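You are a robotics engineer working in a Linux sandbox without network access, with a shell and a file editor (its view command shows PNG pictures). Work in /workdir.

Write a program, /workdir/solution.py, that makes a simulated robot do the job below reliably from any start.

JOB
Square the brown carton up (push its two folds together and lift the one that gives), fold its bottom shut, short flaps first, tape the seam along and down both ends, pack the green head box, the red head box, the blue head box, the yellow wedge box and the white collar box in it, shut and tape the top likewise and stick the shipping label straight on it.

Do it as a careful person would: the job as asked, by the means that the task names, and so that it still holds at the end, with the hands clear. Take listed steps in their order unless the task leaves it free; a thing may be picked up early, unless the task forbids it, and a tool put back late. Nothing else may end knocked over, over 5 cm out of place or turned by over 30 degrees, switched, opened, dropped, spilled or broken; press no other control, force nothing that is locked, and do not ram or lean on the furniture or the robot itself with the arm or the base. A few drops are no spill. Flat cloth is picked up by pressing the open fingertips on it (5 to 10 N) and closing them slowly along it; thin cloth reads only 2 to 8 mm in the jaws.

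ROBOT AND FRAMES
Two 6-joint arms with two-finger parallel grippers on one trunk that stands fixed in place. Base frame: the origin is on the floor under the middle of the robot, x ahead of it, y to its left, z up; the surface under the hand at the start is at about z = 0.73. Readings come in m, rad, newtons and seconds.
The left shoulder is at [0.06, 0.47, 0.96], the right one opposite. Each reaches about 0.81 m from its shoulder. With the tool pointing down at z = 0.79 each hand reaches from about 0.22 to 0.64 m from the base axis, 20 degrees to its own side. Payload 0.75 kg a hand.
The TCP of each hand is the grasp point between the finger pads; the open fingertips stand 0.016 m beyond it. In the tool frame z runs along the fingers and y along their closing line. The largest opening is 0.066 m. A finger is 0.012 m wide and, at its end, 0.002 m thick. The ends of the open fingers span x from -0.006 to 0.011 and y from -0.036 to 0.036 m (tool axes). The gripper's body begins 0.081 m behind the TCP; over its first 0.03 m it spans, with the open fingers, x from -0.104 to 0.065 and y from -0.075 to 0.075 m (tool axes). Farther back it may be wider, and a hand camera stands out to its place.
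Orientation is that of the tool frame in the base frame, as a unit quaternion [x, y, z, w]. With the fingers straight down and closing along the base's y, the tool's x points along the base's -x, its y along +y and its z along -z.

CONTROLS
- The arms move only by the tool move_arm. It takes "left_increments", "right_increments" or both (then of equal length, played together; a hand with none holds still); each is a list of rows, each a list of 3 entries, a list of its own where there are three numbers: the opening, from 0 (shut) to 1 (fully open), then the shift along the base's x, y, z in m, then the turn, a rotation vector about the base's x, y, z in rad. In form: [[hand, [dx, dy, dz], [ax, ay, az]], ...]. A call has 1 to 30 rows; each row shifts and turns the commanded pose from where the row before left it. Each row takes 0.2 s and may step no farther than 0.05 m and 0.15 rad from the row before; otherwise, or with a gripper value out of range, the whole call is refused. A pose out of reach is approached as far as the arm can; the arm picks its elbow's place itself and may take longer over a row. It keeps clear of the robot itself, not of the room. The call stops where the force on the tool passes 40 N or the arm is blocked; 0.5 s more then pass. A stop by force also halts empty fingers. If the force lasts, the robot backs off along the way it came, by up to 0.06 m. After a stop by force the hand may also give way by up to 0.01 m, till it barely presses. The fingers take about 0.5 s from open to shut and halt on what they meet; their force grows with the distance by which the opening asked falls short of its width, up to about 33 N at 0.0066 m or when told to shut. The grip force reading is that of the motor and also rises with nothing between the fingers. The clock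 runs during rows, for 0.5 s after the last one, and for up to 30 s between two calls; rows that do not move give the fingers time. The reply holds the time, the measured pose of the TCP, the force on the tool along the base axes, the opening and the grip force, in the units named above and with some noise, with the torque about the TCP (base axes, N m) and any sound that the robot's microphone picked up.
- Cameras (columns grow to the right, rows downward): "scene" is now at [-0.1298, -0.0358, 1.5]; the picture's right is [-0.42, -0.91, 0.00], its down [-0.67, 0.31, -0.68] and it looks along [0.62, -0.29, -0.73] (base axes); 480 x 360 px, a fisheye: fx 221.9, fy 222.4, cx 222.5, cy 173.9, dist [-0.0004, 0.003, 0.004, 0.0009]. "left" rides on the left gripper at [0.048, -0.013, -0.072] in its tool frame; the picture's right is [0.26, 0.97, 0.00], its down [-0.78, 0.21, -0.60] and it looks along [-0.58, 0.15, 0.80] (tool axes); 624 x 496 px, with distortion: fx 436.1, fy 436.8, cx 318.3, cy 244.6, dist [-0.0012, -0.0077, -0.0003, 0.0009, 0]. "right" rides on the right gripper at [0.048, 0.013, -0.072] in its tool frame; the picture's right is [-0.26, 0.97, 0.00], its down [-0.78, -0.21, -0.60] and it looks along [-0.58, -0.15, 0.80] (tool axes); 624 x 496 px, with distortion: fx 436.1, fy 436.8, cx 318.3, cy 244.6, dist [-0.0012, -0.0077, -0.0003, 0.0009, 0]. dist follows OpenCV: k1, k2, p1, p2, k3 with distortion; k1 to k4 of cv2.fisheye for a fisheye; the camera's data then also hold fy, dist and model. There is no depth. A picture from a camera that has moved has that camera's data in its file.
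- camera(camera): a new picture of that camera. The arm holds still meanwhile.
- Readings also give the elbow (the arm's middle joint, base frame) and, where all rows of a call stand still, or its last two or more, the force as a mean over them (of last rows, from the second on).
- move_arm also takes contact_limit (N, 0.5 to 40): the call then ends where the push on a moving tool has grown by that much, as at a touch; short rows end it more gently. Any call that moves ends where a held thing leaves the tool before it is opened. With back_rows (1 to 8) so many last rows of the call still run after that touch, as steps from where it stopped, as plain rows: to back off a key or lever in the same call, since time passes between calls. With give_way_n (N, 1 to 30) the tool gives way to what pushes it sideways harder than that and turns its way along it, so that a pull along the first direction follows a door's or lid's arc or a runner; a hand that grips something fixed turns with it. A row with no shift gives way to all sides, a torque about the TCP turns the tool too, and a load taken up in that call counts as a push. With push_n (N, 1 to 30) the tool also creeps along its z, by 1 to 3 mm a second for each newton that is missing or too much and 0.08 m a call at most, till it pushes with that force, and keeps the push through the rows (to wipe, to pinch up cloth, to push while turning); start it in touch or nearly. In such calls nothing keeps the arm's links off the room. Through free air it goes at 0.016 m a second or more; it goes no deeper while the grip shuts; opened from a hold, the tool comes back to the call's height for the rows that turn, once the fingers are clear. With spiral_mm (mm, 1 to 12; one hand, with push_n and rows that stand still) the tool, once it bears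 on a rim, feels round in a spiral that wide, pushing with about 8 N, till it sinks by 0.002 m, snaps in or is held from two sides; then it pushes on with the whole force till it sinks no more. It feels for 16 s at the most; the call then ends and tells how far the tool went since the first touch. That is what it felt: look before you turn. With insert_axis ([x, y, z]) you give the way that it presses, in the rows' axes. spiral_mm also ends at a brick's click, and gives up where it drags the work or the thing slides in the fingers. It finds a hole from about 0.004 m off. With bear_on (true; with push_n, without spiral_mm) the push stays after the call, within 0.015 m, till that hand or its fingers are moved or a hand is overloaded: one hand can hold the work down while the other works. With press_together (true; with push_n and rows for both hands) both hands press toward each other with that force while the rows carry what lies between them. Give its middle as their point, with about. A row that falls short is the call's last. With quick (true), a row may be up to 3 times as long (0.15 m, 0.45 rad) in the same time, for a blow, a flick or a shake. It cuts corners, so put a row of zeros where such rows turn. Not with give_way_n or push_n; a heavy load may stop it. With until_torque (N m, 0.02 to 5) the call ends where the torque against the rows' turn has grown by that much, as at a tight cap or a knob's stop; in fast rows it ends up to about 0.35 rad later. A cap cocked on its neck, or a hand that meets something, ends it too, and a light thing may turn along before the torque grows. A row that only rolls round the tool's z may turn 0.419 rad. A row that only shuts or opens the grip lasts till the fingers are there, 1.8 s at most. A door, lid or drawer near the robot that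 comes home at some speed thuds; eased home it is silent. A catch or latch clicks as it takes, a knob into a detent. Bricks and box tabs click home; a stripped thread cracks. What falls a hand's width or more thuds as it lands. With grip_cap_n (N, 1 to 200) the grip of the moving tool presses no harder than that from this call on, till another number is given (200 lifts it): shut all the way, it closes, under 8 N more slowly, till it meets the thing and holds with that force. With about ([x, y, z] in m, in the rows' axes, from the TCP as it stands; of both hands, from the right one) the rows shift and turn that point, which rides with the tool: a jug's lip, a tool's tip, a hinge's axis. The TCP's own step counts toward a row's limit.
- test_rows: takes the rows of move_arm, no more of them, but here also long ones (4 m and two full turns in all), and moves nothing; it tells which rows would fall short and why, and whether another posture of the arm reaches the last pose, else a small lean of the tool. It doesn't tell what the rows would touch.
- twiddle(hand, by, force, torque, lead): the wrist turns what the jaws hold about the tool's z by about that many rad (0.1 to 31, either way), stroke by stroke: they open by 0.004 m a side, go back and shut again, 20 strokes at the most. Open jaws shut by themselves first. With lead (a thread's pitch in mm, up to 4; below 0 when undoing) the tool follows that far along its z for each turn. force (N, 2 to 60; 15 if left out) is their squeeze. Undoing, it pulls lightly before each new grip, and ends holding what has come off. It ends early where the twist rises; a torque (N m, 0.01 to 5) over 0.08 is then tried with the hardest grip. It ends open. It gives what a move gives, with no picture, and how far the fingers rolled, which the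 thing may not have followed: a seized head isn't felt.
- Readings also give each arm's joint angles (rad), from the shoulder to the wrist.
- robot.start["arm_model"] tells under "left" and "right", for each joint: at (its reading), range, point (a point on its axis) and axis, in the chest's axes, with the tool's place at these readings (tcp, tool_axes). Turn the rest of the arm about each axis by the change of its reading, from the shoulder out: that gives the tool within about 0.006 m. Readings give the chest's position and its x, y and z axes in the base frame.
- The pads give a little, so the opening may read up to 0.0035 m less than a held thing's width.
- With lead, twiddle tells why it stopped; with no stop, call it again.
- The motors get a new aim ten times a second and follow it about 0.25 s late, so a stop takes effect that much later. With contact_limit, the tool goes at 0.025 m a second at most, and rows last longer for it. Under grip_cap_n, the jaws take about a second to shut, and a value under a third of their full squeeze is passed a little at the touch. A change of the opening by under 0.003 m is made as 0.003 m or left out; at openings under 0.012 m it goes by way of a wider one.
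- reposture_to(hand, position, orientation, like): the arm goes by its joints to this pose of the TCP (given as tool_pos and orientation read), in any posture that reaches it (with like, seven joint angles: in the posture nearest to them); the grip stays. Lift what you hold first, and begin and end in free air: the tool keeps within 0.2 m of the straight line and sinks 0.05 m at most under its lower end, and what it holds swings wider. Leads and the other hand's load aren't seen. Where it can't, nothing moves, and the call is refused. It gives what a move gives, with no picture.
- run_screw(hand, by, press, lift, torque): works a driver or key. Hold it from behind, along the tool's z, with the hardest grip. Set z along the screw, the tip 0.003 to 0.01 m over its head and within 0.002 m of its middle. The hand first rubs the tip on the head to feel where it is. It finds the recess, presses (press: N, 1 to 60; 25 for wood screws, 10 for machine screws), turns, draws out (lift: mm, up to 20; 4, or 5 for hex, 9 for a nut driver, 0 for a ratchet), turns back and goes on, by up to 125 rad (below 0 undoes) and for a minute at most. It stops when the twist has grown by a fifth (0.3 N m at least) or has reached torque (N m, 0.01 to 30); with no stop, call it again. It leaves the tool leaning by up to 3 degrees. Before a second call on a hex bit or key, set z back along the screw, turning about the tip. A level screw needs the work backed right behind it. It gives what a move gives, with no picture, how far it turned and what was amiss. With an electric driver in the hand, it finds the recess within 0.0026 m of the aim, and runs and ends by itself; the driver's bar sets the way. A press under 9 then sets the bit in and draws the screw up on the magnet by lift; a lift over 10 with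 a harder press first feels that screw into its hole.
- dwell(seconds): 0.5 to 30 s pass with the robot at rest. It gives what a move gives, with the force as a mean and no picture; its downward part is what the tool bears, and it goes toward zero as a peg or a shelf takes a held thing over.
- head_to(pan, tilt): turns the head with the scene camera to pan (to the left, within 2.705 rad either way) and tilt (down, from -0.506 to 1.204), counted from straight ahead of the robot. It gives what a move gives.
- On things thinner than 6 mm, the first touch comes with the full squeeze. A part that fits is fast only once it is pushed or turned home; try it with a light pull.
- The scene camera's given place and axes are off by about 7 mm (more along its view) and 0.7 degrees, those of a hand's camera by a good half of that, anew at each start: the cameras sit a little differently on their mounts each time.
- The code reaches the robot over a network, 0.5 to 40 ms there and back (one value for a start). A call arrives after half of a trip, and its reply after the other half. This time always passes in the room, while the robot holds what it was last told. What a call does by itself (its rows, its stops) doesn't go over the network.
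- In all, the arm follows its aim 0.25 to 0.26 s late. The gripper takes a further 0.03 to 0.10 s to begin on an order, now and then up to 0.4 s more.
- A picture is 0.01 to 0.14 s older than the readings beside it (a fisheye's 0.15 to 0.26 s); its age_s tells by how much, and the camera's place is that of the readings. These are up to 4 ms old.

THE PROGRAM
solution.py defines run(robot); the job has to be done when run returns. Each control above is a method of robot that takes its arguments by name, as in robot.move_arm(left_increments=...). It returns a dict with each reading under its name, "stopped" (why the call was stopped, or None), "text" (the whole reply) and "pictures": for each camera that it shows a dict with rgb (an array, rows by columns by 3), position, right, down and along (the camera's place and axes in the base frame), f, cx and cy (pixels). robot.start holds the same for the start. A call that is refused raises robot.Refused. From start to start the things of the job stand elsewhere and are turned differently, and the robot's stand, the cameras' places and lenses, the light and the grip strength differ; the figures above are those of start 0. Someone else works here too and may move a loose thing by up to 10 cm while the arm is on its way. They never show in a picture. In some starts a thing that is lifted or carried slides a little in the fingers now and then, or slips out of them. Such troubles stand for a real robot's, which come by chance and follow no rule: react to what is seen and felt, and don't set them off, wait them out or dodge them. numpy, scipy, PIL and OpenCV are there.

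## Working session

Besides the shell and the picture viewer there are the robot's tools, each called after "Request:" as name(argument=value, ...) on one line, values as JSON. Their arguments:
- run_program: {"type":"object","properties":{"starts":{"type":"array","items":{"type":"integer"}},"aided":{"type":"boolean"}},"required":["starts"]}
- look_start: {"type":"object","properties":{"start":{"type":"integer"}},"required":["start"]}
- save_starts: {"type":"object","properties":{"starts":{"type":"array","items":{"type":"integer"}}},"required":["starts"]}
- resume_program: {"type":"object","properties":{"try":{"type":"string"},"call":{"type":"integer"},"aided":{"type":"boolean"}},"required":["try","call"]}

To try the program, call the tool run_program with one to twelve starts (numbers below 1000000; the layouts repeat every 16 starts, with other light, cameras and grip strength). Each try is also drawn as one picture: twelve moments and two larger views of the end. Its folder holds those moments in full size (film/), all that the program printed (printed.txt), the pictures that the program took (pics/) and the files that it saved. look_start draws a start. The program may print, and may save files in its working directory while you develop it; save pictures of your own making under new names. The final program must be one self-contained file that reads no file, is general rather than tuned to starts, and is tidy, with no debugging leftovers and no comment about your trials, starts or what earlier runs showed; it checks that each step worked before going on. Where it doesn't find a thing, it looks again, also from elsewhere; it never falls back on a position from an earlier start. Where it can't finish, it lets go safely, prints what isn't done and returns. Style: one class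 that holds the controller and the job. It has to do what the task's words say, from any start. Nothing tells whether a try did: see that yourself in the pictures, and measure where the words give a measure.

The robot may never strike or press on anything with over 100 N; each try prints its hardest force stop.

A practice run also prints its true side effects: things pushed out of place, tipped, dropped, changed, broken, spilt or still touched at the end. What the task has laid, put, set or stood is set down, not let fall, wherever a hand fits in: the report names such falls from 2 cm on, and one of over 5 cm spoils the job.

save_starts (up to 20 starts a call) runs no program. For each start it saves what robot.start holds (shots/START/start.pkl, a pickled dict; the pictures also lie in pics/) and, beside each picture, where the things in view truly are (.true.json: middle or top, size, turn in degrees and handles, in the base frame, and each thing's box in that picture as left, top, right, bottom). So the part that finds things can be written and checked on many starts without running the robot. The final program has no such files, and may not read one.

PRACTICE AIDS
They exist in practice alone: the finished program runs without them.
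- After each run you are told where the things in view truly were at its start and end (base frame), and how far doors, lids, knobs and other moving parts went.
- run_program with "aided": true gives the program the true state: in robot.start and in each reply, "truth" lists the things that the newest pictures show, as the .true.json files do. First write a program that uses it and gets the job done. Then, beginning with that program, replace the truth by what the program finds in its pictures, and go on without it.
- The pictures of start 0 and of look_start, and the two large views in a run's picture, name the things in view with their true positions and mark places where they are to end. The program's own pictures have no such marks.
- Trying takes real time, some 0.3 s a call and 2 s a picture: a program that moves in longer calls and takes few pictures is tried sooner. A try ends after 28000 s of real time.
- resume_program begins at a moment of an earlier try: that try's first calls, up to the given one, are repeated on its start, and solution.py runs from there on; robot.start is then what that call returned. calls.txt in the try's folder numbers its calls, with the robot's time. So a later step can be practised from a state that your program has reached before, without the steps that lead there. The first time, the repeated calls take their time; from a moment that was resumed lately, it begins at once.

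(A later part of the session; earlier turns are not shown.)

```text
truly, at the start (base frame, m): brown carton middle [0.325, -0.204, 0.732], turned -66.0 degrees; green head box middle [0.533, 0.154, 0.745], turned -99.0 degrees; brown carton inside top [0.286, -0.221, 0.808], turned -66.0 degrees; red head box middle [0.471, 0.058, 0.746], turned -2.0 degrees; blue head box middle [0.446, 0.26, 0.747], turned -57.0 degrees; yellow wedge box middle [0.343, 0.164, 0.745], turned 123.0 degrees; white collar box middle [0.334, 0.063, 0.744], turned 112.0 degrees; shipping label middle [0.587, -0.112, 0.805], turned -70.0 degrees; brown carton left wall middle [0.31, -0.172, 0.738], turned to 2.0 degrees (shut 90.0, open 0.0); brown carton left top flap middle [0.386, -0.138, 0.738], turned to 0.0 degrees (shut 90.0, open 0.0); brown carton front top flap middle [0.404, -0.168, 0.732], turned to 0.0 degrees (shut 90.0, open 0.0); brown carton left bottom flap middle [0.235, -0.205, 0.738], turned to 0.0 degrees (shut 90.0, open 0.0); brown carton back wall middle [0.386, -0.341, 0.741], turned to 178.0 degrees (shut 90.0, open 0.0); brown carton back top flap middle [0.465, -0.305, 0.741], turned to 0.0 degrees (shut 90.0, open 0.0); brown carton back bottom flap middle [0.307, -0.376, 0.741], turned to 0.0 degrees (shut 90.0, open 0.0); label feeder middle [0.611, -0.103, 0.767], turned -70.0 degrees
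truly, at the end (base frame, m): brown carton middle [0.315, -0.101, 0.732], turned -87.0 degrees; brown carton inside top [0.273, -0.104, 0.808], turned -87.0 degrees; red tape gun middle [0.453, -0.63, 0.759], turned 1.0 degrees
truly, parts that move: brown carton left wall turns from 90 (shut) to 0 (open) degrees: 2 at the start, 2 to 135.1 on the way, 87.4 at the end; brown carton left top flap turns from 90 (shut) to 0 (open) degrees: 0 at the start, 0 to 1.4 on the way, 1.4 at the end; brown carton front top flap turns from 90 (shut) to 0 (open) degrees: 0 at the start, -20.4 to 19.6 on the way, 13.4 at the end; brown carton left bottom flap turns from 90 (shut) to 0 (open) degrees: 0 at the start, 0 to 159.2 on the way, 96.1 at the end; brown carton back wall turns from 90 (shut) to 0 (open) degrees: 178 at the start, 45 to 178 on the way, 92.6 at the end; brown carton back top flap turns from 90 (shut) to 0 (open) degrees: 0 at the start, -18.2 to 0.4 on the way, -4.8 at the end; brown carton back bottom flap turns from 90 (shut) to 0 (open) degrees: 0 at the start, 0 to 91.1 on the way, 53.3 at the end; brown carton front bottom flap turns from 90 (shut) to 0 (open) degrees: 0 at the start, -6.4 to 88.7 on the way, 35.1 at the end
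eft hand): the held thing left the tool; the commanded pose is now the measured one)
   at 462 ['tape_bottom:1842', 'carry:1370', 'go:826', 'send:844', 'require:573']
Not done: taping the bottom, standing the carton upright, packing the green box, packing the red box, packing the blue box, packing the yellow box, packing the white box, folding the top shut, taping the top, sticking the label on
                                                                                                                                                                                                                                                                                                                                                                                                                                                                                                                                                                                                                                                                                                                                                                                                                                                                                                                                                                                                                                                                                                                                                                                                                                                                                                                                                                                                                                                                                                                                                                                                                                                                                                                                                                                                                                                                                                                                                                                                                                                                                  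                                                                                                  .

start 8: the program ran to its end; ended at 1347 s after 751 calls; force stops 6, the hardest at 56 N; side effects: none; picture: runs/091_start8/film.png
truly, at the start (base frame, m): brown carton middle [0.402, -0.188, 0.732], turned -89.0 degrees; green head box middle [0.259, -0.036, 0.745], turned -161.0 degrees; brown carton inside top [0.36, -0.188, 0.808], turned -89.0 degrees; red head box middle [0.386, 0.082, 0.746], turned 122.0 degrees; blue head box middle [0.439, -0.013, 0.747], turned -169.0 degrees; yellow wedge box middle [0.369, 0.233, 0.745], turned 162.0 degrees; white collar box middle [0.525, 0.169, 0.744], turned -179.0 degrees; shipping label middle [0.553, -0.187, 0.805], turned -88.0 degrees; brown carton left bottom flap middle [0.319, -0.153, 0.738], turned to 0.0 degrees (shut 90.0, open 0.0); brown carton left wall middle [0.402, -0.152, 0.738], turned to 2.0 degrees (shut 90.0, open 0.0); brown carton front bottom flap middle [0.316, -0.189, 0.732], turned to 0.0 degrees (shut 90.0, open 0.0); brown carton left top flap middle [0.484, -0.151, 0.738], turned to 0.0 degrees (shut 90.0, open 0.0); brown carton back bottom flap middle [0.318, -0.339, 0.741], turned to 0.0 degrees (shut 90.0, open 0.0); brown carton back wall middle [0.404, -0.337, 0.741], turned to 178.0 degrees (shut 90.0, open 0.0); brown carton front top flap middle [0.489, -0.187, 0.732], turned to 0.0 degrees (shut 90.0, open 0.0); brown carton back top flap middle [0.49, -0.336, 0.741], turned to 0.0 degrees (shut 90.0, open 0.0)
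truly, at the end (base frame, m): brown carton middle [0.373, -0.264, 0.78], turned -94.0 degrees; yellow wedge box middle [0.253, -0.243, 0.782], turned -94.0 degrees; white collar box middle [0.336, -0.255, 0.784], turned 86.0 degrees; red tape gun middle [0.433, -0.611, 0.759], turned 21.0 degrees; brown carton right wall middle [0.288, -0.367, 0.78], turned to 91.9 degrees (shut 90.0, open 0.0)
truly, parts that move: brown carton left bottom flap turns from 90 (shut) to 0 (open) degrees: 0 at the start, 0 to 142.5 on the way, 89.7 at the end; brown carton left wall turns from 90 (shut) to 0 (open) degrees: 2 at the start, 2 to 135.1 on the way, 91.9 at the end; brown carton front bottom flap turns from 90 (shut) to 0 (open) degrees: 0 at the start, 0 to 90.5 on the way, 90 at the end; brown carton left top flap turns from 90 (shut) to 0 (open) degrees: 0 at the start, -152.8 to 0 on the way, -78.9 at the end; brown carton back bottom flap turns from 90 (shut) to 0 (open) degrees: 0 at the start, 0 to 90.5 on the way, 90 at the end; brown carton back wall turns from 90 (shut) to 0 (open) degrees: 178 at the start, 45 to 178 on the way, 88.1 at the end; brown carton front top flap turns from 90 (shut) to 0 (open) degrees: 0 at the start, -62.5 to 91.7 on the way, 90.8 at the end; brown carton back top flap turns from 90 (shut) to 0 (open) degrees: 0 at the start, -62.9 to 96.5 on the way, 91.9 at the end
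as cut short (left hand out of reach, approached as far as the arm can)
   at 735 ['tape_top:1863', 'seal:1831', 'tape:1634', 'glide:755', 'require:573']
   [740] heard snap
741 laid L(298 549 1031) e(1 -1 -2) F(1 1 -0) w0 R(400 -638 744) e(8 -2 6) F(2 -1 1) w22 | roller(-329 -310 -72) psi81 ax(3 -6 100) est-true(-5 13 -71) held(51 0 -6 a-1 -15 1)
Not done: taping the top, sticking the label on
                                                                                                                                                                                                                                                                                                                                                                                                                                                                                                                                                                                                                                                                                                                                                                                                                                                                                                                                                                                                                                                                                                                                                                                                                                                                                                                                                                                                                                                                                                                                                                                                                                                                                                                                                                                                                                                                                                                                                                                                                                                                                  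                                                                                                  .

start 15: the program ran to its end; ended at 432 s after 232 calls; force stops 0; side effects: none; picture: runs/091_start15/film.png
truly, at the start (base frame, m): brown carton middle [0.336, -0.104, 0.732], turned -92.0 degrees; green head box middle [0.388, 0.061, 0.745], turned -172.0 degrees; brown carton inside top [0.294, -0.103, 0.808], turned -92.0 degrees; red head box middle [0.276, 0.172, 0.746], turned 170.0 degrees; blue head box middle [0.382, 0.269, 0.747], turned -6.0 degrees; yellow wedge box middle [0.412, 0.146, 0.745], turned 132.0 degrees; white collar box middle [0.524, -0.172, 0.744], turned 42.0 degrees; shipping label middle [0.618, 0.074, 0.805], turned -64.0 degrees; brown carton left wall middle [0.337, -0.069, 0.738], turned to 2.0 degrees (shut 90.0, open 0.0); brown carton left bottom flap middle [0.255, -0.066, 0.738], turned to 0.0 degrees (shut 90.0, open 0.0); brown carton back wall middle [0.331, -0.254, 0.741], turned to 178.0 degrees (shut 90.0, open 0.0); brown carton left top flap middle [0.42, -0.072, 0.738], turned to 0.0 degrees (shut 90.0, open 0.0); brown carton front top flap middle [0.422, -0.108, 0.732], turned to 0.0 degrees (shut 90.0, open 0.0); brown carton back bottom flap middle [0.244, -0.251, 0.741], turned to 0.0 degrees (shut 90.0, open 0.0); brown carton back top flap middle [0.417, -0.257, 0.741], turned to 0.0 degrees (shut 90.0, open 0.0); label feeder middle [0.641, 0.085, 0.767], turned -64.0 degrees
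truly, at the end (base frame, m): brown carton middle [0.193, -0.24, 0.854], turned -81.0 degrees; brown carton inside top [0.269, -0.228, 0.896], turned -81.0 degrees; white collar box middle [0.524, -0.172, 0.744], turned 42.0 degrees; red tape gun middle [0.414, -0.507, 0.759], turned 9.0 degrees; brown carton right wall middle [0.287, -0.339, 0.854], turned to 89.6 degrees (shut 90.0, open 0.0); brown carton right bottom flap middle [0.281, -0.302, 0.894], turned to 96.1 degrees (shut 90.0, open 0.0)
truly, parts that move: brown carton left wall turns from 90 (shut) to 0 (open) degrees: 2 at the start, 2 to 135.1 on the way, 89.6 at the end; brown carton left bottom flap turns from 90 (shut) to 0 (open) degrees: 0 at the start, 0 to 158.4 on the way, 95.5 at the end; brown carton back wall turns from 90 (shut) to 0 (open) degrees: 178 at the start, 45 to 178 on the way, 90.4 at the end; brown carton left top flap turns from 90 (shut) to 0 (open) degrees: 0 at the start, 0 to 0 on the way, 0 at the end; brown carton front top flap turns from 90 (shut) to 0 (open) degrees: 0 at the start, 0 to 1.4 on the way, 1.4 at the end; brown carton back bottom flap turns from 90 (shut) to 0 (open) degrees: 0 at the start, 0 to 36.7 on the way, 17.3 at the end; brown carton back top flap turns from 90 (shut) to 0 (open) degrees: 0 at the start, -14.4 to 1.1 on the way, 0.8 at the end; brown carton front bottom flap turns from 90 (shut) to 0 (open) degrees: 0 at the start, -6.1 to 39.7 on the way, 21.8 at the end
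g the bottom: a move was cut short (left hand out of reach, approached as far as the arm can)
   at 217 ['tape_bottom:1842', 'carry:1375', 'glide:755', 'require:573']
Not done: taping the bottom, standing the carton upright, packing the green box, packing the red box, packing the blue box, packing the yellow box, packing the white box, folding the top shut, taping the top, sticking the label on
                                                                                                                                                                                                                                                                                                                                                                                                                                                                                                                                                                                                                                                                                                                                                                                                                                                                                                                                                                                                                                                                                                                                                                                                                                                                                                                                                                                                                                                                                                                                                                                                                                                                                                                                                                                                                                                                                                                                                                                                                                                                                  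                                                                                                  .

start 19: the program ran to its end; ended at 775 s after 420 calls; force stops 0; side effects: none; picture: runs/091_start19/film.png
truly, at the start (base frame, m): green head box middle [0.254, 0.004, 0.745], turned 74.0 degrees; brown carton inside top [0.259, -0.173, 0.808], turned -97.0 degrees; red head box middle [0.273, 0.137, 0.746], turned 47.0 degrees; blue head box middle [0.414, 0.128, 0.747], turned 111.0 degrees; yellow wedge box middle [0.505, 0.055, 0.745], turned 75.0 degrees; white collar box middle [0.543, 0.177, 0.744], turned -119.0 degrees; shipping label middle [0.575, -0.07, 0.805], turned -121.0 degrees; brown carton front top flap middle [0.387, -0.188, 0.732], turned to 0.0 degrees (shut 90.0, open 0.0); brown carton left top flap middle [0.387, -0.153, 0.738], turned to 0.0 degrees (shut 90.0, open 0.0); brown carton back top flap middle [0.369, -0.337, 0.741], turned to 0.0 degrees (shut 90.0, open 0.0); brown carton left wall middle [0.305, -0.143, 0.738], turned to 2.0 degrees (shut 90.0, open 0.0); brown carton back wall middle [0.283, -0.327, 0.741], turned to 178.0 degrees (shut 90.0, open 0.0); brown carton left bottom flap middle [0.223, -0.133, 0.738], turned to 0.0 degrees (shut 90.0, open 0.0); brown carton back bottom flap middle [0.197, -0.317, 0.741], turned to 0.0 degrees (shut 90.0, open 0.0); label feeder middle [0.597, -0.084, 0.767], turned -121.0 degrees; carton leaflet middle [0.734, -0.436, 0.863], turned -92.0 degrees
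truly, at the end (base frame, m): brown carton middle [0.356, -0.078, 0.78], turned -89.0 degrees; shipping label middle [0.575, -0.07, 0.805], turned -121.0 degrees; red tape gun middle [0.438, -0.629, 0.759], turned 1.0 degrees
truly, parts that move: brown carton front top flap turns from 90 (shut) to 0 (open) degrees: 0 at the start, -58.9 to 90.4 on the way, 53.1 at the end; brown carton left top flap turns from 90 (shut) to 0 (open) degrees: 0 at the start, -2.6 to 105.9 on the way, 87.2 at the end; brown carton back top flap turns from 90 (shut) to 0 (open) degrees: 0 at the start, -70.5 to 90.3 on the way, 52.2 at the end; brown carton left wall turns from 90 (shut) to 0 (open) degrees: 2 at the start, 2 to 135.1 on the way, 90 at the end; brown carton back wall turns from 90 (shut) to 0 (open) degrees: 178 at the start, 45 to 178 on the way, 90 at the end; brown carton left bottom flap turns from 90 (shut) to 0 (open) degrees: 0 at the start, 0 to 158.9 on the way, 89.7 at the end; brown carton back bottom flap turns from 90 (shut) to 0 (open) degrees: 0 at the start, -0.4 to 90.9 on the way, 90 at the end; brown carton front bottom flap turns from 90 (shut) to 0 (open) degrees: 0 at the start, -5.6 to 90.8 on the way, 90.1 at the end
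top: the right hand cannot reach [0.27 0.06 0.8 ]
   at 404 ['tape_top:1861', 'nudge:1403', 'go:807', 'require:573']
409 see 0.90 true(356 -1 780 h0 c90 t0) t[? ? ? ?] err(-80 -81 0 h91) est c90 [53 92 53 92]
Trouble with taping the top: the right hand cannot reach [0.27 0.06 0.8 ]
   at 409 ['tape_top:1861', 'nudge:1403', 'go:807', 'require:573']
Not done: taping the top, sticking the label on
                                                                                                                                                                                                                                                                                                                                                                                                                                                                                                                                                                                                                                                                                                                                                                                                                                                                                                                                                                                                                                                                                                                                                                                                                                                                                                                                                                                                                                                                                                                                                                                                                                                                                                                                                                                                                                                                                                                                                                                                                                                                                  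                                                                                                  .

start 22: the program ran to its end; ended at 827 s after 450 calls; force stops 3, the hardest at 56 N; side effects: none; picture: runs/091_start22/film.png
truly, at the start (base frame, m): brown carton middle [0.41, -0.281, 0.732], turned -117.0 degrees; green head box middle [0.397, -0.031, 0.745], turned 93.0 degrees; brown carton inside top [0.373, -0.262, 0.808], turned -117.0 degrees; red head box middle [0.267, -0.078, 0.746], turned 22.0 degrees; blue head box middle [0.327, 0.14, 0.747], turned -103.0 degrees; yellow wedge box middle [0.44, 0.062, 0.745], turned 8.0 degrees; white collar box middle [0.475, 0.172, 0.744], turned -130.0 degrees; shipping label middle [0.619, -0.128, 0.805], turned -129.0 degrees; brown carton back wall middle [0.343, -0.415, 0.741], turned to 178.0 degrees (shut 90.0, open 0.0); brown carton left wall middle [0.426, -0.249, 0.738], turned to 2.0 degrees (shut 90.0, open 0.0); brown carton front top flap middle [0.488, -0.32, 0.732], turned to 0.0 degrees (shut 90.0, open 0.0); brown carton back top flap middle [0.42, -0.454, 0.741], turned to 0.0 degrees (shut 90.0, open 0.0); brown carton left top flap middle [0.5, -0.286, 0.738], turned to 0.0 degrees (shut 90.0, open 0.0); brown carton front bottom flap middle [0.333, -0.242, 0.732], turned to 0.0 degrees (shut 90.0, open 0.0); brown carton back bottom flap middle [0.266, -0.376, 0.741], turned to 0.0 degrees (shut 90.0, open 0.0); brown carton left bottom flap middle [0.352, -0.213, 0.738], turned to 0.0 degrees (shut 90.0, open 0.0)
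truly, at the end (base frame, m): brown carton middle [0.362, -0.052, 0.78], turned -79.0 degrees; shipping label middle [0.619, -0.128, 0.805], turned -129.0 degrees; red tape gun middle [0.442, -0.628, 0.759], turned 0.0 degrees
truly, parts that move: brown carton back wall turns from 90 (shut) to 0 (open) degrees: 178 at the start, 45 to 178 on the way, 90.1 at the end; brown carton left wall turns from 90 (shut) to 0 (open) degrees: 2 at the start, 2 to 135.1 on the way, 89.9 at the end; brown carton front top flap turns from 90 (shut) to 0 (open) degrees: 0 at the start, -58.7 to 0.9 on the way, -32.8 at the end; brown carton back top flap turns from 90 (shut) to 0 (open) degrees: 0 at the start, -74.7 to 13.2 on the way, -42.7 at the end; brown carton left top flap turns from 90 (shut) to 0 (open) degrees: 0 at the start, -0.3 to 111.7 on the way, 62.3 at the end; brown carton front bottom flap turns from 90 (shut) to 0 (open) degrees: 0 at the start, -2.8 to 90.5 on the way, 90 at the end; brown carton back bottom flap turns from 90 (shut) to 0 (open) degrees: 0 at the start, 0 to 90.5 on the way, 90 at the end; brown carton left bottom flap turns from 90 (shut) to 0 (open) degrees: 0 at the start, 0 to 136 on the way, 89.7 at the end
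er the
Trouble with folding the top shut: a move was cut short (stopped in row 1 (right hand): the force on the tool passed its limit at 56 N (the readings are from after the stop); the commanded pose is now the measured one)
   at 438 ['shut_top:1856', 'shut_flaps:1479', 'bend:1451', 'settle:766', 'glide:755', 'require:573']
Not done: folding the top shut, taping the top, sticking the label on
                                                                                                                                                                                                                                                                                                                                                                                                                                                                                                                                                                                                                                                                                                                                                                                                                                                                                                                                                                                                                                                                                                                                                                                                                                                                                                                                                                                                                                                                                                                                                                                                                                                                                                                                                                                                                                                                                                                                                                                                                                                                                  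                                                                                                  .

start 23: the program ran to its end; ended at 932 s after 537 calls; force stops 4, the hardest at 47 N; side effects: none; picture: runs/091_start23/film.png
truly, at the start (base frame, m): brown carton middle [0.413, -0.155, 0.732], turned -78.0 degrees; green head box middle [0.484, 0.267, 0.745], turned 22.0 degrees; brown carton inside top [0.372, -0.164, 0.808], turned -78.0 degrees; red head box middle [0.619, 0.153, 0.746], turned -35.0 degrees; blue head box middle [0.327, 0.327, 0.747], turned 151.0 degrees; yellow wedge box middle [0.335, 0.096, 0.745], turned 102.0 degrees; white collar box middle [0.471, 0.087, 0.744], turned 46.0 degrees; shipping label middle [0.59, -0.064, 0.805], turned -79.0 degrees; brown carton left wall middle [0.405, -0.121, 0.738], turned to 2.0 degrees (shut 90.0, open 0.0); brown carton front bottom flap middle [0.328, -0.173, 0.732], turned to 0.0 degrees (shut 90.0, open 0.0); brown carton back wall middle [0.444, -0.302, 0.741], turned to 178.0 degrees (shut 90.0, open 0.0); brown carton left bottom flap middle [0.325, -0.138, 0.738], turned to 0.0 degrees (shut 90.0, open 0.0); brown carton back bottom flap middle [0.359, -0.319, 0.741], turned to 0.0 degrees (shut 90.0, open 0.0); brown carton front top flap middle [0.497, -0.137, 0.732], turned to 0.0 degrees (shut 90.0, open 0.0); brown carton left top flap middle [0.486, -0.104, 0.738], turned to 0.0 degrees (shut 90.0, open 0.0); brown carton back top flap middle [0.528, -0.284, 0.741], turned to 0.0 degrees (shut 90.0, open 0.0)
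truly, at the end (base frame, m): red tape gun middle [0.433, -0.637, 0.759], turned -1.0 degrees
truly, parts that move: brown carton left wall turns from 90 (shut) to 0 (open) degrees: 2 at the start, 2 to 135.1 on the way, 88.8 at the end; brown carton front bottom flap turns from 90 (shut) to 0 (open) degrees: 0 at the start, -7.2 to 90.6 on the way, 90.1 at the end; brown carton back wall turns from 90 (shut) to 0 (open) degrees: 178 at the start, 45 to 178 on the way, 91.2 at the end; brown carton left bottom flap turns from 90 (shut) to 0 (open) degrees: 0 at the start, 0 to 159 on the way, 89.7 at the end; brown carton back bottom flap turns from 90 (shut) to 0 (open) degrees: 0 at the start, 0 to 90.7 on the way, 90 at the end; brown carton front top flap turns from 90 (shut) to 0 (open) degrees: 0 at the start, -60.5 to 2.4 on the way, -13.6 at the end; brown carton left top flap turns from 90 (shut) to 0 (open) degrees: 0 at the start, -20.6 to 0 on the way, -7 at the end; brown carton back top flap turns from 90 (shut) to 0 (open) degrees: 0 at the start, -72.1 to 3 on the way, -38.1 at the end
le with packing the white box: the white box cannot be reached
   at 521 ['pack:1686', 'require:573']
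526 see 0.84 true(360 143 780 h0 c90 t0) t[? ? ? ?] err(-57 -132 0 h136) est c90 [-34 -0 -34 0]
Trouble with packing the white box: the white box cannot be reached
   at 526 ['pack:1686', 'require:573']
Not done: packing the white box, folding the top shut, taping the top, sticking the label on
                                                                                                                                                                                                                                                                                                                                                                                                                                                                                                                                                                                                                                                                                                                                                                                                                                                                                                                                                                                                                                                                                                                                                                                                                                                                                                                                                                                                                                                                                                                                                                                                                                                                                                                                                                                                                                                                                                                                                                                                                                                                                                                                                                                    .

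start 25: the program ran to its end; ended at 879 s after 518 calls; force stops 6, the hardest at 40 N; side effects: none; picture: runs/091_start25/film.png
truly, at the start (base frame, m): brown carton middle [0.305, -0.14, 0.732], turned -90.0 degrees; green head box middle [0.407, 0.183, 0.745], turned -96.0 degrees; brown carton inside top [0.263, -0.14, 0.808], turned -90.0 degrees; red head box middle [0.252, 0.174, 0.746], turned -108.0 degrees; blue head box middle [0.4, 0.28, 0.747], turned 20.0 degrees; yellow wedge box middle [0.289, 0.032, 0.745], turned -157.0 degrees; white collar box middle [0.554, 0.098, 0.744], turned -82.0 degrees; shipping label middle [0.535, -0.045, 0.805], turned -90.0 degrees; brown carton left wall middle [0.305, -0.105, 0.738], turned to 2.0 degrees (shut 90.0, open 0.0); brown carton left top flap middle [0.387, -0.105, 0.738], turned to 0.0 degrees (shut 90.0, open 0.0); brown carton front top flap middle [0.391, -0.14, 0.732], turned to 0.0 degrees (shut 90.0, open 0.0); brown carton left bottom flap middle [0.223, -0.105, 0.738], turned to 0.0 degrees (shut 90.0, open 0.0); brown carton back wall middle [0.305, -0.29, 0.741], turned to 178.0 degrees (shut 90.0, open 0.0); brown carton back top flap middle [0.391, -0.29, 0.741], turned to 0.0 degrees (shut 90.0, open 0.0); brown carton back bottom flap middle [0.219, -0.29, 0.741], turned to 0.0 degrees (shut 90.0, open 0.0); label feeder middle [0.561, -0.045, 0.767], turned -90.0 degrees
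truly, at the end (base frame, m): brown carton middle [0.378, -0.081, 0.78], turned -86.0 degrees; shipping label middle [0.535, -0.045, 0.805], turned -90.0 degrees; red tape gun middle [0.44, -0.637, 0.759], turned -1.0 degrees
truly, parts that move: brown carton left wall turns from 90 (shut) to 0 (open) degrees: 2 at the start, 2 to 135.1 on the way, 90.5 at the end; brown carton left top flap turns from 90 (shut) to 0 (open) degrees: 0 at the start, -5.2 to 0 on the way, -1.3 at the end; brown carton front top flap turns from 90 (shut) to 0 (open) degrees: 0 at the start, -61.5 to 2 on the way, -34.7 at the end; brown carton left bottom flap turns from 90 (shut) to 0 (open) degrees: 0 at the start, 0 to 159.5 on the way, 89.9 at the end; brown carton back wall turns from 90 (shut) to 0 (open) degrees: 178 at the start, 45 to 178 on the way, 89.5 at the end; brown carton back top flap turns from 90 (shut) to 0 (open) degrees: 0 at the start, -58.9 to 2.4 on the way, -32.1 at the end; brown carton back bottom flap turns from 90 (shut) to 0 (open) degrees: 0 at the start, 0 to 91.9 on the way, 90.2 at the end; brown carton front bottom flap turns from 90 (shut) to 0 (open) degrees: 0 at the start, -4.2 to 91.5 on the way, 90.3 at the end
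ow box: the yellow box cannot be reached
   at 502 ['pack:1686', 'require:573']
507 see 0.90 true(378 -4 780 h0 c90 t0) t[? ? ? ?] err(-81 -77 0 h94) est c90 [-34 0 -34 0]
Trouble with packing the yellow box: the yellow box cannot be reached
   at 507 ['pack:1686', 'require:573']
Not done: packing the yellow box, packing the white box, folding the top shut, taping the top, sticking the label on
                                                                                                                                                                                                                                                                                                                                                                                                                                                                                                                                                                                                                                                                                                                                                                                                                                                                                                                                                                                                                                                                                                                                                                                                                                                                                                                                                                                                                                                                                                                                                                                                                                                                                                                                                                                                                                                                                                                                                                                                                                                                                  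                                                                                                  .

start 26: the program ran to its end; ended at 856 s after 480 calls; force stops 0; side effects: none; picture: runs/091_start26/film.png
truly, at the start (base frame, m): brown carton middle [0.394, -0.141, 0.732], turned -110.0 degrees; green head box middle [0.35, 0.132, 0.745], turned 152.0 degrees; brown carton inside top [0.355, -0.127, 0.808], turned -110.0 degrees; red head box middle [0.233, 0.079, 0.746], turned 100.0 degrees; blue head box middle [0.433, 0.043, 0.747], turned -9.0 degrees; yellow wedge box middle [0.398, 0.31, 0.745], turned -114.0 degrees; white collar box middle [0.583, 0.162, 0.744], turned -91.0 degrees; shipping label middle [0.571, -0.013, 0.805], turned -126.0 degrees; brown carton left wall middle [0.406, -0.108, 0.738], turned to 2.0 degrees (shut 90.0, open 0.0); brown carton left bottom flap middle [0.329, -0.081, 0.738], turned to 0.0 degrees (shut 90.0, open 0.0); brown carton left top flap middle [0.484, -0.136, 0.738], turned to 0.0 degrees (shut 90.0, open 0.0); brown carton front bottom flap middle [0.313, -0.112, 0.732], turned to 0.0 degrees (shut 90.0, open 0.0); brown carton front top flap middle [0.476, -0.17, 0.732], turned to 0.0 degrees (shut 90.0, open 0.0); brown carton back wall middle [0.344, -0.283, 0.741], turned to 178.0 degrees (shut 90.0, open 0.0); brown carton back bottom flap middle [0.263, -0.254, 0.741], turned to 0.0 degrees (shut 90.0, open 0.0); brown carton back top flap middle [0.425, -0.312, 0.741], turned to 0.0 degrees (shut 90.0, open 0.0)
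truly, at the end (base frame, m): brown carton middle [0.355, -0.083, 0.78], turned -89.0 degrees; red tape gun middle [0.427, -0.634, 0.759], turned 0.0 degrees
truly, parts that move: brown carton left wall turns from 90 (shut) to 0 (open) degrees: 2 at the start, 2 to 135.1 on the way, 87.5 at the end; brown carton left bottom flap turns from 90 (shut) to 0 (open) degrees: 0 at the start, 0 to 159.2 on the way, 89.7 at the end; brown carton left top flap turns from 90 (shut) to 0 (open) degrees: 0 at the start, -1.4 to 105.1 on the way, 88.7 at the end; brown carton front bottom flap turns from 90 (shut) to 0 (open) degrees: 0 at the start, -4.7 to 90.5 on the way, 90.1 at the end; brown carton front top flap turns from 90 (shut) to 0 (open) degrees: 0 at the start, -62.3 to 90.7 on the way, 52.8 at the end; brown carton back wall turns from 90 (shut) to 0 (open) degrees: 178 at the start, 45 to 178 on the way, 92.5 at the end; brown carton back bottom flap turns from 90 (shut) to 0 (open) degrees: 0 at the start, 0 to 90.5 on the way, 90 at the end; brown carton back top flap turns from 90 (shut) to 0 (open) degrees: 0 at the start, -62.8 to 90.4 on the way, 53.2 at the end
top: the right hand cannot reach [0.28 0.06 0.8 ]
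   at 464 ['tape_top:1861', 'nudge:1403', 'go:807', 'require:573']
469 see 0.89 true(355 -6 780 h0 c90 t0) t[? ? ? ?] err(-77 -79 0 h91) est c88 [53 92 53 92]
Trouble with taping the top: the right hand cannot reach [0.28 0.06 0.8 ]
   at 469 ['tape_top:1861', 'nudge:1403', 'go:807', 'require:573']
Not done: taping the top, sticking the label on
                                                                                                                                                                                                                                                                                                                                                                                                                                                                                                                                                                                                                                                                                                                                                                                                                                                                                                                                                                                                                                                                                                                                                                                                                                                                                                                                                                                                                                                                                                                                                                                                                                                                                                                                                                                                                                                                                                                                                                                                                                                                                                                                    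                                                .

start 30: the program ran to its end; ended at 738 s after 419 calls; force stops 0; side effects: none; picture: runs/091_start30/film.png
truly, at the start (base frame, m): green head box middle [0.263, -0.078, 0.745], turned -140.0 degrees; brown carton inside top [0.338, -0.223, 0.808], turned -92.0 degrees; red head box middle [0.374, 0.037, 0.746], turned -33.0 degrees; blue head box middle [0.284, 0.162, 0.747], turned -77.0 degrees; yellow wedge box middle [0.55, -0.235, 0.745], turned 149.0 degrees; white collar box middle [0.525, -0.018, 0.744], turned -154.0 degrees; shipping label middle [0.624, -0.118, 0.805], turned -89.0 degrees; brown carton back wall middle [0.376, -0.374, 0.741], turned to 178.0 degrees (shut 90.0, open 0.0); brown carton back top flap middle [0.462, -0.376, 0.741], turned to 0.0 degrees (shut 90.0, open 0.0); brown carton back bottom flap middle [0.29, -0.371, 0.741], turned to 0.0 degrees (shut 90.0, open 0.0); brown carton front top flap middle [0.467, -0.226, 0.732], turned to 0.0 degrees (shut 90.0, open 0.0); brown carton left wall middle [0.381, -0.189, 0.738], turned to 2.0 degrees (shut 90.0, open 0.0); brown carton front bottom flap middle [0.294, -0.222, 0.732], turned to 0.0 degrees (shut 90.0, open 0.0); brown carton left top flap middle [0.464, -0.191, 0.738], turned to 0.0 degrees (shut 90.0, open 0.0); brown carton left bottom flap middle [0.299, -0.187, 0.738], turned to 0.0 degrees (shut 90.0, open 0.0); red tape gun middle [0.433, -0.666, 0.759], turned 29.0 degrees
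truly, at the end (base frame, m): brown carton middle [0.363, -0.073, 0.78], turned -82.0 degrees; white collar box middle [0.525, -0.018, 0.744], turned -154.0 degrees; shipping label middle [0.624, -0.118, 0.805], turned -89.0 degrees; red tape gun middle [0.418, -0.636, 0.759], turned -1.0 degrees
truly, parts that move: brown carton back wall turns from 90 (shut) to 0 (open) degrees: 178 at the start, 45 to 178 on the way, 88.4 at the end; brown carton back top flap turns from 90 (shut) to 0 (open) degrees: 0 at the start, -69.7 to 1 on the way, -34.6 at the end; brown carton back bottom flap turns from 90 (shut) to 0 (open) degrees: 0 at the start, -0.1 to 90.6 on the way, 90.2 at the end; brown carton front top flap turns from 90 (shut) to 0 (open) degrees: 0 at the start, -59.9 to 2.6 on the way, -30.6 at the end; brown carton left wall turns from 90 (shut) to 0 (open) degrees: 2 at the start, 2 to 135.1 on the way, 91.6 at the end; brown carton front bottom flap turns from 90 (shut) to 0 (open) degrees: 0 at the start, -3.7 to 90.6 on the way, 90.2 at the end; brown carton left top flap turns from 90 (shut) to 0 (open) degrees: 0 at the start, -2.2 to 0 on the way, -0.1 at the end; brown carton left bottom flap turns from 90 (shut) to 0 (open) degrees: 0 at the start, 0 to 158.5 on the way, 89.8 at the end
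rouble with packing the white box: the white box cannot be reached
   at 403 ['pack:1686', 'require:573']
408 see 0.89 true(363 4 780 h0 c90 t0) t[? ? ? ?] err(-71 -85 0 h100) est c93 [-34 0 -34 0]
Trouble with packing the white box: the white box cannot be reached
   at 408 ['pack:1686', 'require:573']
Not done: packing the white box, folding the top shut, taping the top, sticking the label on
                                                                                                                                                                                                                                                                                                                                                                                                                                                                                                                                                                                                                                                                                                                                                                                                                                                                                                                                                                                                                                                                                                                                                                                                                                                                                                                                                                                                                                                                                                                                                                                                                                                                                                                                                                                                                                                                                                                                                                                                                                                                                  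                                                                                                  .

start 45: the program ran to its end; ended at 117 s after 58 calls; force stops 4, the hardest at 40 N; side effects: none; picture: runs/091_start45/film.png
truly, at the start (base frame, m): green head box middle [0.298, 0.166, 0.745], turned -179.0 degrees; brown carton inside top [0.313, -0.09, 0.808], turned -90.0 degrees; red head box middle [0.464, 0.11, 0.746], turned -108.0 degrees; blue head box middle [0.433, 0.22, 0.747], turned -165.0 degrees; yellow wedge box middle [0.577, 0.127, 0.745], turned 81.0 degrees; white collar box middle [0.541, 0.269, 0.744], turned 59.0 degrees; shipping label middle [0.585, 0.005, 0.805], turned -90.0 degrees; brown carton left wall middle [0.355, -0.055, 0.738], turned to 2.0 degrees (shut 90.0, open 0.0); brown carton left bottom flap middle [0.273, -0.055, 0.738], turned to 0.0 degrees (shut 90.0, open 0.0); brown carton left top flap middle [0.437, -0.055, 0.738], turned to 0.0 degrees (shut 90.0, open 0.0); brown carton front bottom flap middle [0.269, -0.09, 0.732], turned to 0.0 degrees (shut 90.0, open 0.0); brown carton back wall middle [0.355, -0.24, 0.741], turned to 178.0 degrees (shut 90.0, open 0.0); brown carton front top flap middle [0.441, -0.09, 0.732], turned to 0.0 degrees (shut 90.0, open 0.0); brown carton back bottom flap middle [0.269, -0.24, 0.741], turned to 0.0 degrees (shut 90.0, open 0.0); label feeder middle [0.611, 0.005, 0.767], turned -90.0 degrees; brown carton back top flap middle [0.441, -0.24, 0.741], turned to 0.0 degrees (shut 90.0, open 0.0)
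truly, at the end (base frame, m): brown carton middle [0.355, -0.09, 0.732], turned -90.0 degrees; green head box middle [0.298, 0.166, 0.745], turned -179.0 degrees; brown carton inside top [0.313, -0.09, 0.808], turned -90.0 degrees; red head box middle [0.464, 0.11, 0.746], turned -108.0 degrees; blue head box middle [0.433, 0.22, 0.747], turned -165.0 degrees; yellow wedge box middle [0.577, 0.127, 0.745], turned 81.0 degrees; white collar box middle [0.541, 0.269, 0.744], turned 59.0 degrees; shipping label middle [0.585, 0.005, 0.805], turned -90.0 degrees
truly, parts that move: brown carton left wall turns from 90 (shut) to 0 (open) degrees: 2 at the start, 2 to 2 on the way, 2 at the end; brown carton left bottom flap turns from 90 (shut) to 0 (open) degrees: 0 at the start, 0 to 0 on the way, 0 at the end; brown carton left top flap turns from 90 (shut) to 0 (open) degrees: 0 at the start, 0 to 0 on the way, 0 at the end; brown carton front bottom flap turns from 90 (shut) to 0 (open) degrees: 0 at the start, 0 to 0 on the way, 0 at the end; brown carton back wall turns from 90 (shut) to 0 (open) degrees: 178 at the start, 178 to 178 on the way, 178 at the end; brown carton front top flap turns from 90 (shut) to 0 (open) degrees: 0 at the start, 0 to 0 on the way, 0 at the end; brown carton back bottom flap turns from 90 (shut) to 0 (open) degrees: 0 at the start, 0 to 0 on the way, 0 at the end; brown carton back top flap turns from 90 (shut) to 0 (open) degrees: 0 at the start, 0 to 0 on the way, 0 at the end
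ng the carton, standing it on its top, folding the bottom shut, taping the bottom, standing the carton upright, packing the green box, packing the red box, packing the blue box, packing the yellow box, packing the white box, folding the top shut, taping the top, sticking the label on
FAILED RuntimeError('the left hand cannot reach [0.39 0.05 0.8 ]') ['run:6', 'ends:87', 'go:807', 'require:573']
                                                                                                                                                                                                                                                                                                                                                                                                                                                                                                                                                                                                                                                                                                                                                                                                                                                                                                                                                                                                                                                                                                                                                                                                                                                                                                                                                                                                                                                                                                                                                                                                                                                                                                                                                                                                                                                                                                                                                                                                                                                                                  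                                                                                                  .
```

```bash
cd /workdir; cat > t.sh <<'E'
#!/bin/bash
# t.sh RUN : troubles of each start of a run
for d in $(ls -d /workdir/runs/$1*); do echo "## $(basename $d) $(grep -E '^== step' $d/printed.txt | tail -1 | cut -c4-70) opened:$(grep -c '^== opened' $d/printed.txt)"
grep -h -E '^Trouble|^   at|#took|^FAILED|^The cart' $d/printed.txt | sed -E "s/a move was cut short //; s/\(the readings.*//; s/; the commanded.*//; s/, 'require:[0-9]*'//; s/, 'glide:[0-9]*'//; s/'//g; s/Trouble with /! /; s/True/1/g; s/False/0/g; s/, /,/g; s/the force on the tool passed its limit/force/; s/out of reach,approached as far as the arm can/SHORT/" | awk '/^   at/{print p $0; p=""; next} /^!/{p=$0; next} {print}' | sed 's/  */ /g' | cut -c1-${W:-190} | uniq | head -${N:-6}; done
E
chmod +x t.sh; ./t.sh 091
```

```text
## 091_start15 step 4 folding the bottom shut @182 t=319.8 real=543 opened:2
! taping the bottom: (left hand SHORT) at 190 [tape_bottom:1842,carry:1375]
! taping the bottom: the left hand was stopped on its way (left hand SHORT) at 201 [tape_bottom:1842,carry:1370,go:826,send:844]
! taping the bottom: (left hand SHORT) at 217 [tape_bottom:1842,carry:1375]
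## 091_start19 step 12 folding the top shut @398 t=727.3 real=1260 opened:2
#took [1,1,1,1,1,1] [1,1,1] 0
! taping the top: the right hand cannot reach [0.27 0.06 0.8 ] at 399 [tape_top:1861,nudge:1403,go:807]
! taping the top: the right hand cannot reach [0.27 0.06 0.8 ] at 404 [tape_top:1861,nudge:1403,go:807]
! taping the top: the right hand cannot reach [0.27 0.06 0.8 ] at 409 [tape_top:1861,nudge:1403,go:807]
## 091_start2 step 1 clearing the work area @91 t=154.1 real=280 opened:18
! squaring the carton: the carton could not be squared at 283 [square:1335]
! squaring the carton: the carton could not be squared at 404 [square:1335]
! squaring the carton: the carton could not be squared at 527 [square:1335]
FAILED RuntimeError(the left hand cannot reach [0.36 0.01 0.8 ]) [run:6,ends:87,go:807]
## 091_start22 step 11 packing the white box @391 t=716.4 real=1206 opened:2
#took [1,1,1,1,1,1] [1,1,1] 0
! folding the top shut: (stopped in row 1 (right hand): force at 52 N at 404 [shut_top:1856,shut_flaps:1479,bend:1451,settle:766]
! folding the top shut: (stopped in row 4 (right hand): force at 42 N at 419 [shut_top:1856,shut_flaps:1479,bend:1448]
! folding the top shut: (stopped in row 1 (right hand): force at 56 N at 438 [shut_top:1856,shut_flaps:1479,bend:1451,settle:766]
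## 091_start23 step 10 packing the yellow box @516 t=888.7 real=1515 opened:4
! clearing the work area: (stopped in row 3 (left hand): the held thing left the tool at 75 [clear_work_area:1187,free_up:1181,<genexpr>:1181,set_aside:1172,pick:1108]
! taping the bottom: (left hand SHORT) at 297 [tape_bottom:1842,carry:1377]
! taping the bottom: the left hand was stopped on its way (left hand SHORT) at 308 [tape_bottom:1842,carry:1370,go:826,send:844]
#took [1,1,1,1,1,1] [1,1,1] 0
! packing the blue box: (stopped in row 2 (left hand): force at 47 N at 436 [pack:1686,free_up:1181,<genexpr>:1181,set_aside:1172,pick:1098]
! packing the blue box: (stopped in row 8 (left hand): force at 40 N at 468 [pack:1690]
## 091_start25 step 9 packing the blue box @491 t=828.9 real=1393 opened:8
! squaring the carton: the carton could not be squared at 201 [square:1335]
#took [1,1,0,0,1,1] [1,1,1] 1
#took [1,1,1,1,1,1] [1,1,1] 0
! packing the yellow box: the yellow box cannot be reached at 497 [pack:1686]
! packing the yellow box: the yellow box cannot be reached at 502 [pack:1686]
! packing the yellow box: the yellow box cannot be reached at 507 [pack:1686]
## 091_start26 step 12 folding the top shut @458 t=808.7 real=1385 opened:3
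#took [1,1,1,1,1,1] [1,1,1] 0
! packing the green box: (stopped in row 3 (left hand): the held thing left the tool at 319 [pack:1683,pick:1108]
! taping the top: the right hand cannot reach [0.28 0.06 0.8 ] at 459 [tape_top:1861,nudge:1403,go:807]
! taping the top: the right hand cannot reach [0.28 0.06 0.8 ] at 464 [tape_top:1861,nudge:1403,go:807]
! taping the top: the right hand cannot reach [0.28 0.06 0.8 ] at 469 [tape_top:1861,nudge:1403,go:807]
## 091_start30 step 10 packing the yellow box @398 t=697.0 real=1193 opened:2
#took [1,1,1,1,1,1] [1,1,0] 0
! packing the green box: (stopped in row 3 (left hand): the held thing left the tool at 291 [pack:1683,pick:1108]
! packing the red box: (stopped in row 3 (left hand): the held thing left the tool at 325 [pack:1683,pick:1108]
! packing the white box: the white box cannot be reached at 398 [pack:1686]
! packing the white box: the white box cannot be reached at 403 [pack:1686]
! packing the white box: the white box cannot be reached at 408 [pack:1686]
## 091_start4 step 12 folding the top shut @478 t=847.3 real=1449 opened:4
#took [1,1,1,1,1,1] [1,1,1] 0
! taping the top: the right hand cannot reach [0.27 0.06 0.8 ] at 479 [tape_top:1861,nudge:1403,go:807]
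! taping the top: the right hand cannot reach [0.27 0.06 0.8 ] at 484 [tape_top:1861,nudge:1403,go:807]
! taping the top: the right hand cannot reach [0.27 0.06 0.8 ] at 489 [tape_top:1861,nudge:1403,go:807]
## 091_start45 step 0 finding the things @29 t=63.2 real=126 opened:0
! clearing the work area: the left hand was stopped on its way (left hand SHORT) at 31 [clear_work_area:1187,free_up:1181,<genexpr>:1181,set_aside:1172,pick:1088,go:826,send:844]
! clearing the work area: the left hand was stopped on its way (left hand SHORT) at 38 [clear_work_area:1187,free_up:1181,<genexpr>:1181,set_aside:1172,pick:1088,go:826,send:844]
! clearing the work area: the right hand was stopped on its way (stopped in row 2 (right hand): force at 40 N at 43 [get_clear:1882,park:1020,go:826,send:844]
! getting the hands clear: the right hand was stopped on its way (stopped in row 3 (right hand): force at 40 N at 48 [get_clear:1882,park:1020,go:826,send:844]
! getting the hands clear: the right hand was stopped on its way (stopped in row 4 (right hand): force at 40 N at 53 [get_clear:1882,park:1020,go:826,send:844]
! getting the hands clear: the right hand was stopped on its way (stopped in row 4 (right hand): force at 40 N at 58 [get_clear:1882,park:1020,go:826,send:844]
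## 091_start5 step 4 folding the bottom shut @307 t=482.9 real=845 opened:7
! squaring the carton: the carton could not be squared at 231 [square:1335]
! taping the bottom: the right hand cannot reach [ 0.34 -0.39 1.13] at 329 [tape_bottom:1844,seal:1831,tape:1615,go:807]
#took [0,0,0,0,0,0] [0,0,0] 0
! taping the bottom: (stopped in row 5 (left hand): force at 45 N at 448 [tape_bottom:1844,seal:1831,tape:1636]
! taping the bottom: the left hand was stopped on its way (stopped in row 10 (left hand): the held thing left the tool at 462 [tape_bottom:1842,carry:1370,go:826,send:844]
## 091_start8 step 12 folding the top shut @611 t=1071.9 real=1922 opened:5
#took [1,1,1,1,1,1] [1,1,1] 0
! taping the bottom: (left hand SHORT) at 316 [tape_bottom:1844,seal:1831,tape:1648]
#took [1,1,1,1,1,1] [1,1,0] 0
! packing the blue box: the left hand was stopped on its way (stopped in row 4 (left hand): force at 40 N at 472 [pack:1688,go:826,send:844]
! folding the top shut: (stopped in row 1 (left hand): force at 56 N at 542 [shut_top:1856,shut_flaps:1476,reach_flaps:1443,settle:766]
! folding the top shut: (stopped in row 1 (right hand): force at 42 N at 562 [shut_top:1856,shut_flaps:1479,bend:1451,settle:766]
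```

```bash
cd /workdir; ls; wc -l src/*.py; cat mk.sh; cat t.sh; cat dev/x.py; cat solution.py
```

```text
dev
g.sh
mk.sh
mont.py
p.sh
pics
q.sh
runs
shots
solution.py
src
start0
t.sh
tmp
tools_view.py
v.sh
z.sh
   51 src/00_head.py
  170 src/10_geom.py
  132 src/20_kin.py
  260 src/30_vis.py
  231 src/40_ctrl.py
  169 src/50_see.py
  179 src/60_boxes.py
  143 src/70_square.py
  172 src/75_flaps.py
  143 src/80_tape.py
   48 src/85_pack.py
  125 src/90_label.py
  101 src/95_job.py
 1924 total
#!/bin/bash
cat /workdir/src/*.py > /workdir/dev/real.py
#!/bin/bash
# t.sh RUN : troubles of each start of a run
for d in $(ls -d /workdir/runs/$1*); do echo "## $(basename $d) $(grep -E '^== step' $d/printed.txt | tail -1 | cut -c4-70) opened:$(grep -c '^== opened' $d/printed.txt)"
grep -h -E '^Trouble|^   at|#took|^FAILED|^The cart' $d/printed.txt | sed -E "s/a move was cut short //; s/\(the readings.*//; s/; the commanded.*//; s/, 'require:[0-9]*'//; s/, 'glide:[0-9]*'//; s/'//g; s/Trouble with /! /; s/True/1/g; s/False/0/g; s/, /,/g; s/the force on the tool passed its limit/force/; s/out of reach,approached as far as the arm can/SHORT/" | awk '/^   at/{print p $0; p=""; next} /^!/{p=$0; next} {print}' | sed 's/  */ /g' | cut -c1-${W:-190} | uniq | head -${N:-6}; done
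from h import *
def run(robot):
    if 'Dry' in str(robot):
        R,J,mark,rep=begin(robot,'090_start0',53); J.see_packed=lambda *a:True; J.see_label=lambda s:(1,np.zeros(3)); real.match=lambda *a:0
        J.places['carton']=SQUARING.copy(); J.push_folds(); J.overbend(); J.corner=90; J.work(3); return
    R,J,mark,rep=begin(robot); J.work(); ends(J); J.park(); R.head_to(pan=2.5,tilt=-.4)
import sys; sys.dont_write_bytecode=True; sys.path.insert(0,'/workdir/dev')
def run(robot):
    import shutil,traceback; shutil.copy('/workdir/dev/x.py','x.py')
    import x
    try: x.run(robot)
    except Exception as e: print('FAILED',repr(e)[:300],[f'{f.name}:{f.lineno}' for f in traceback.extract_tb(e.__traceback__)][1:])
    finally: print(' '*2100+'.')
```

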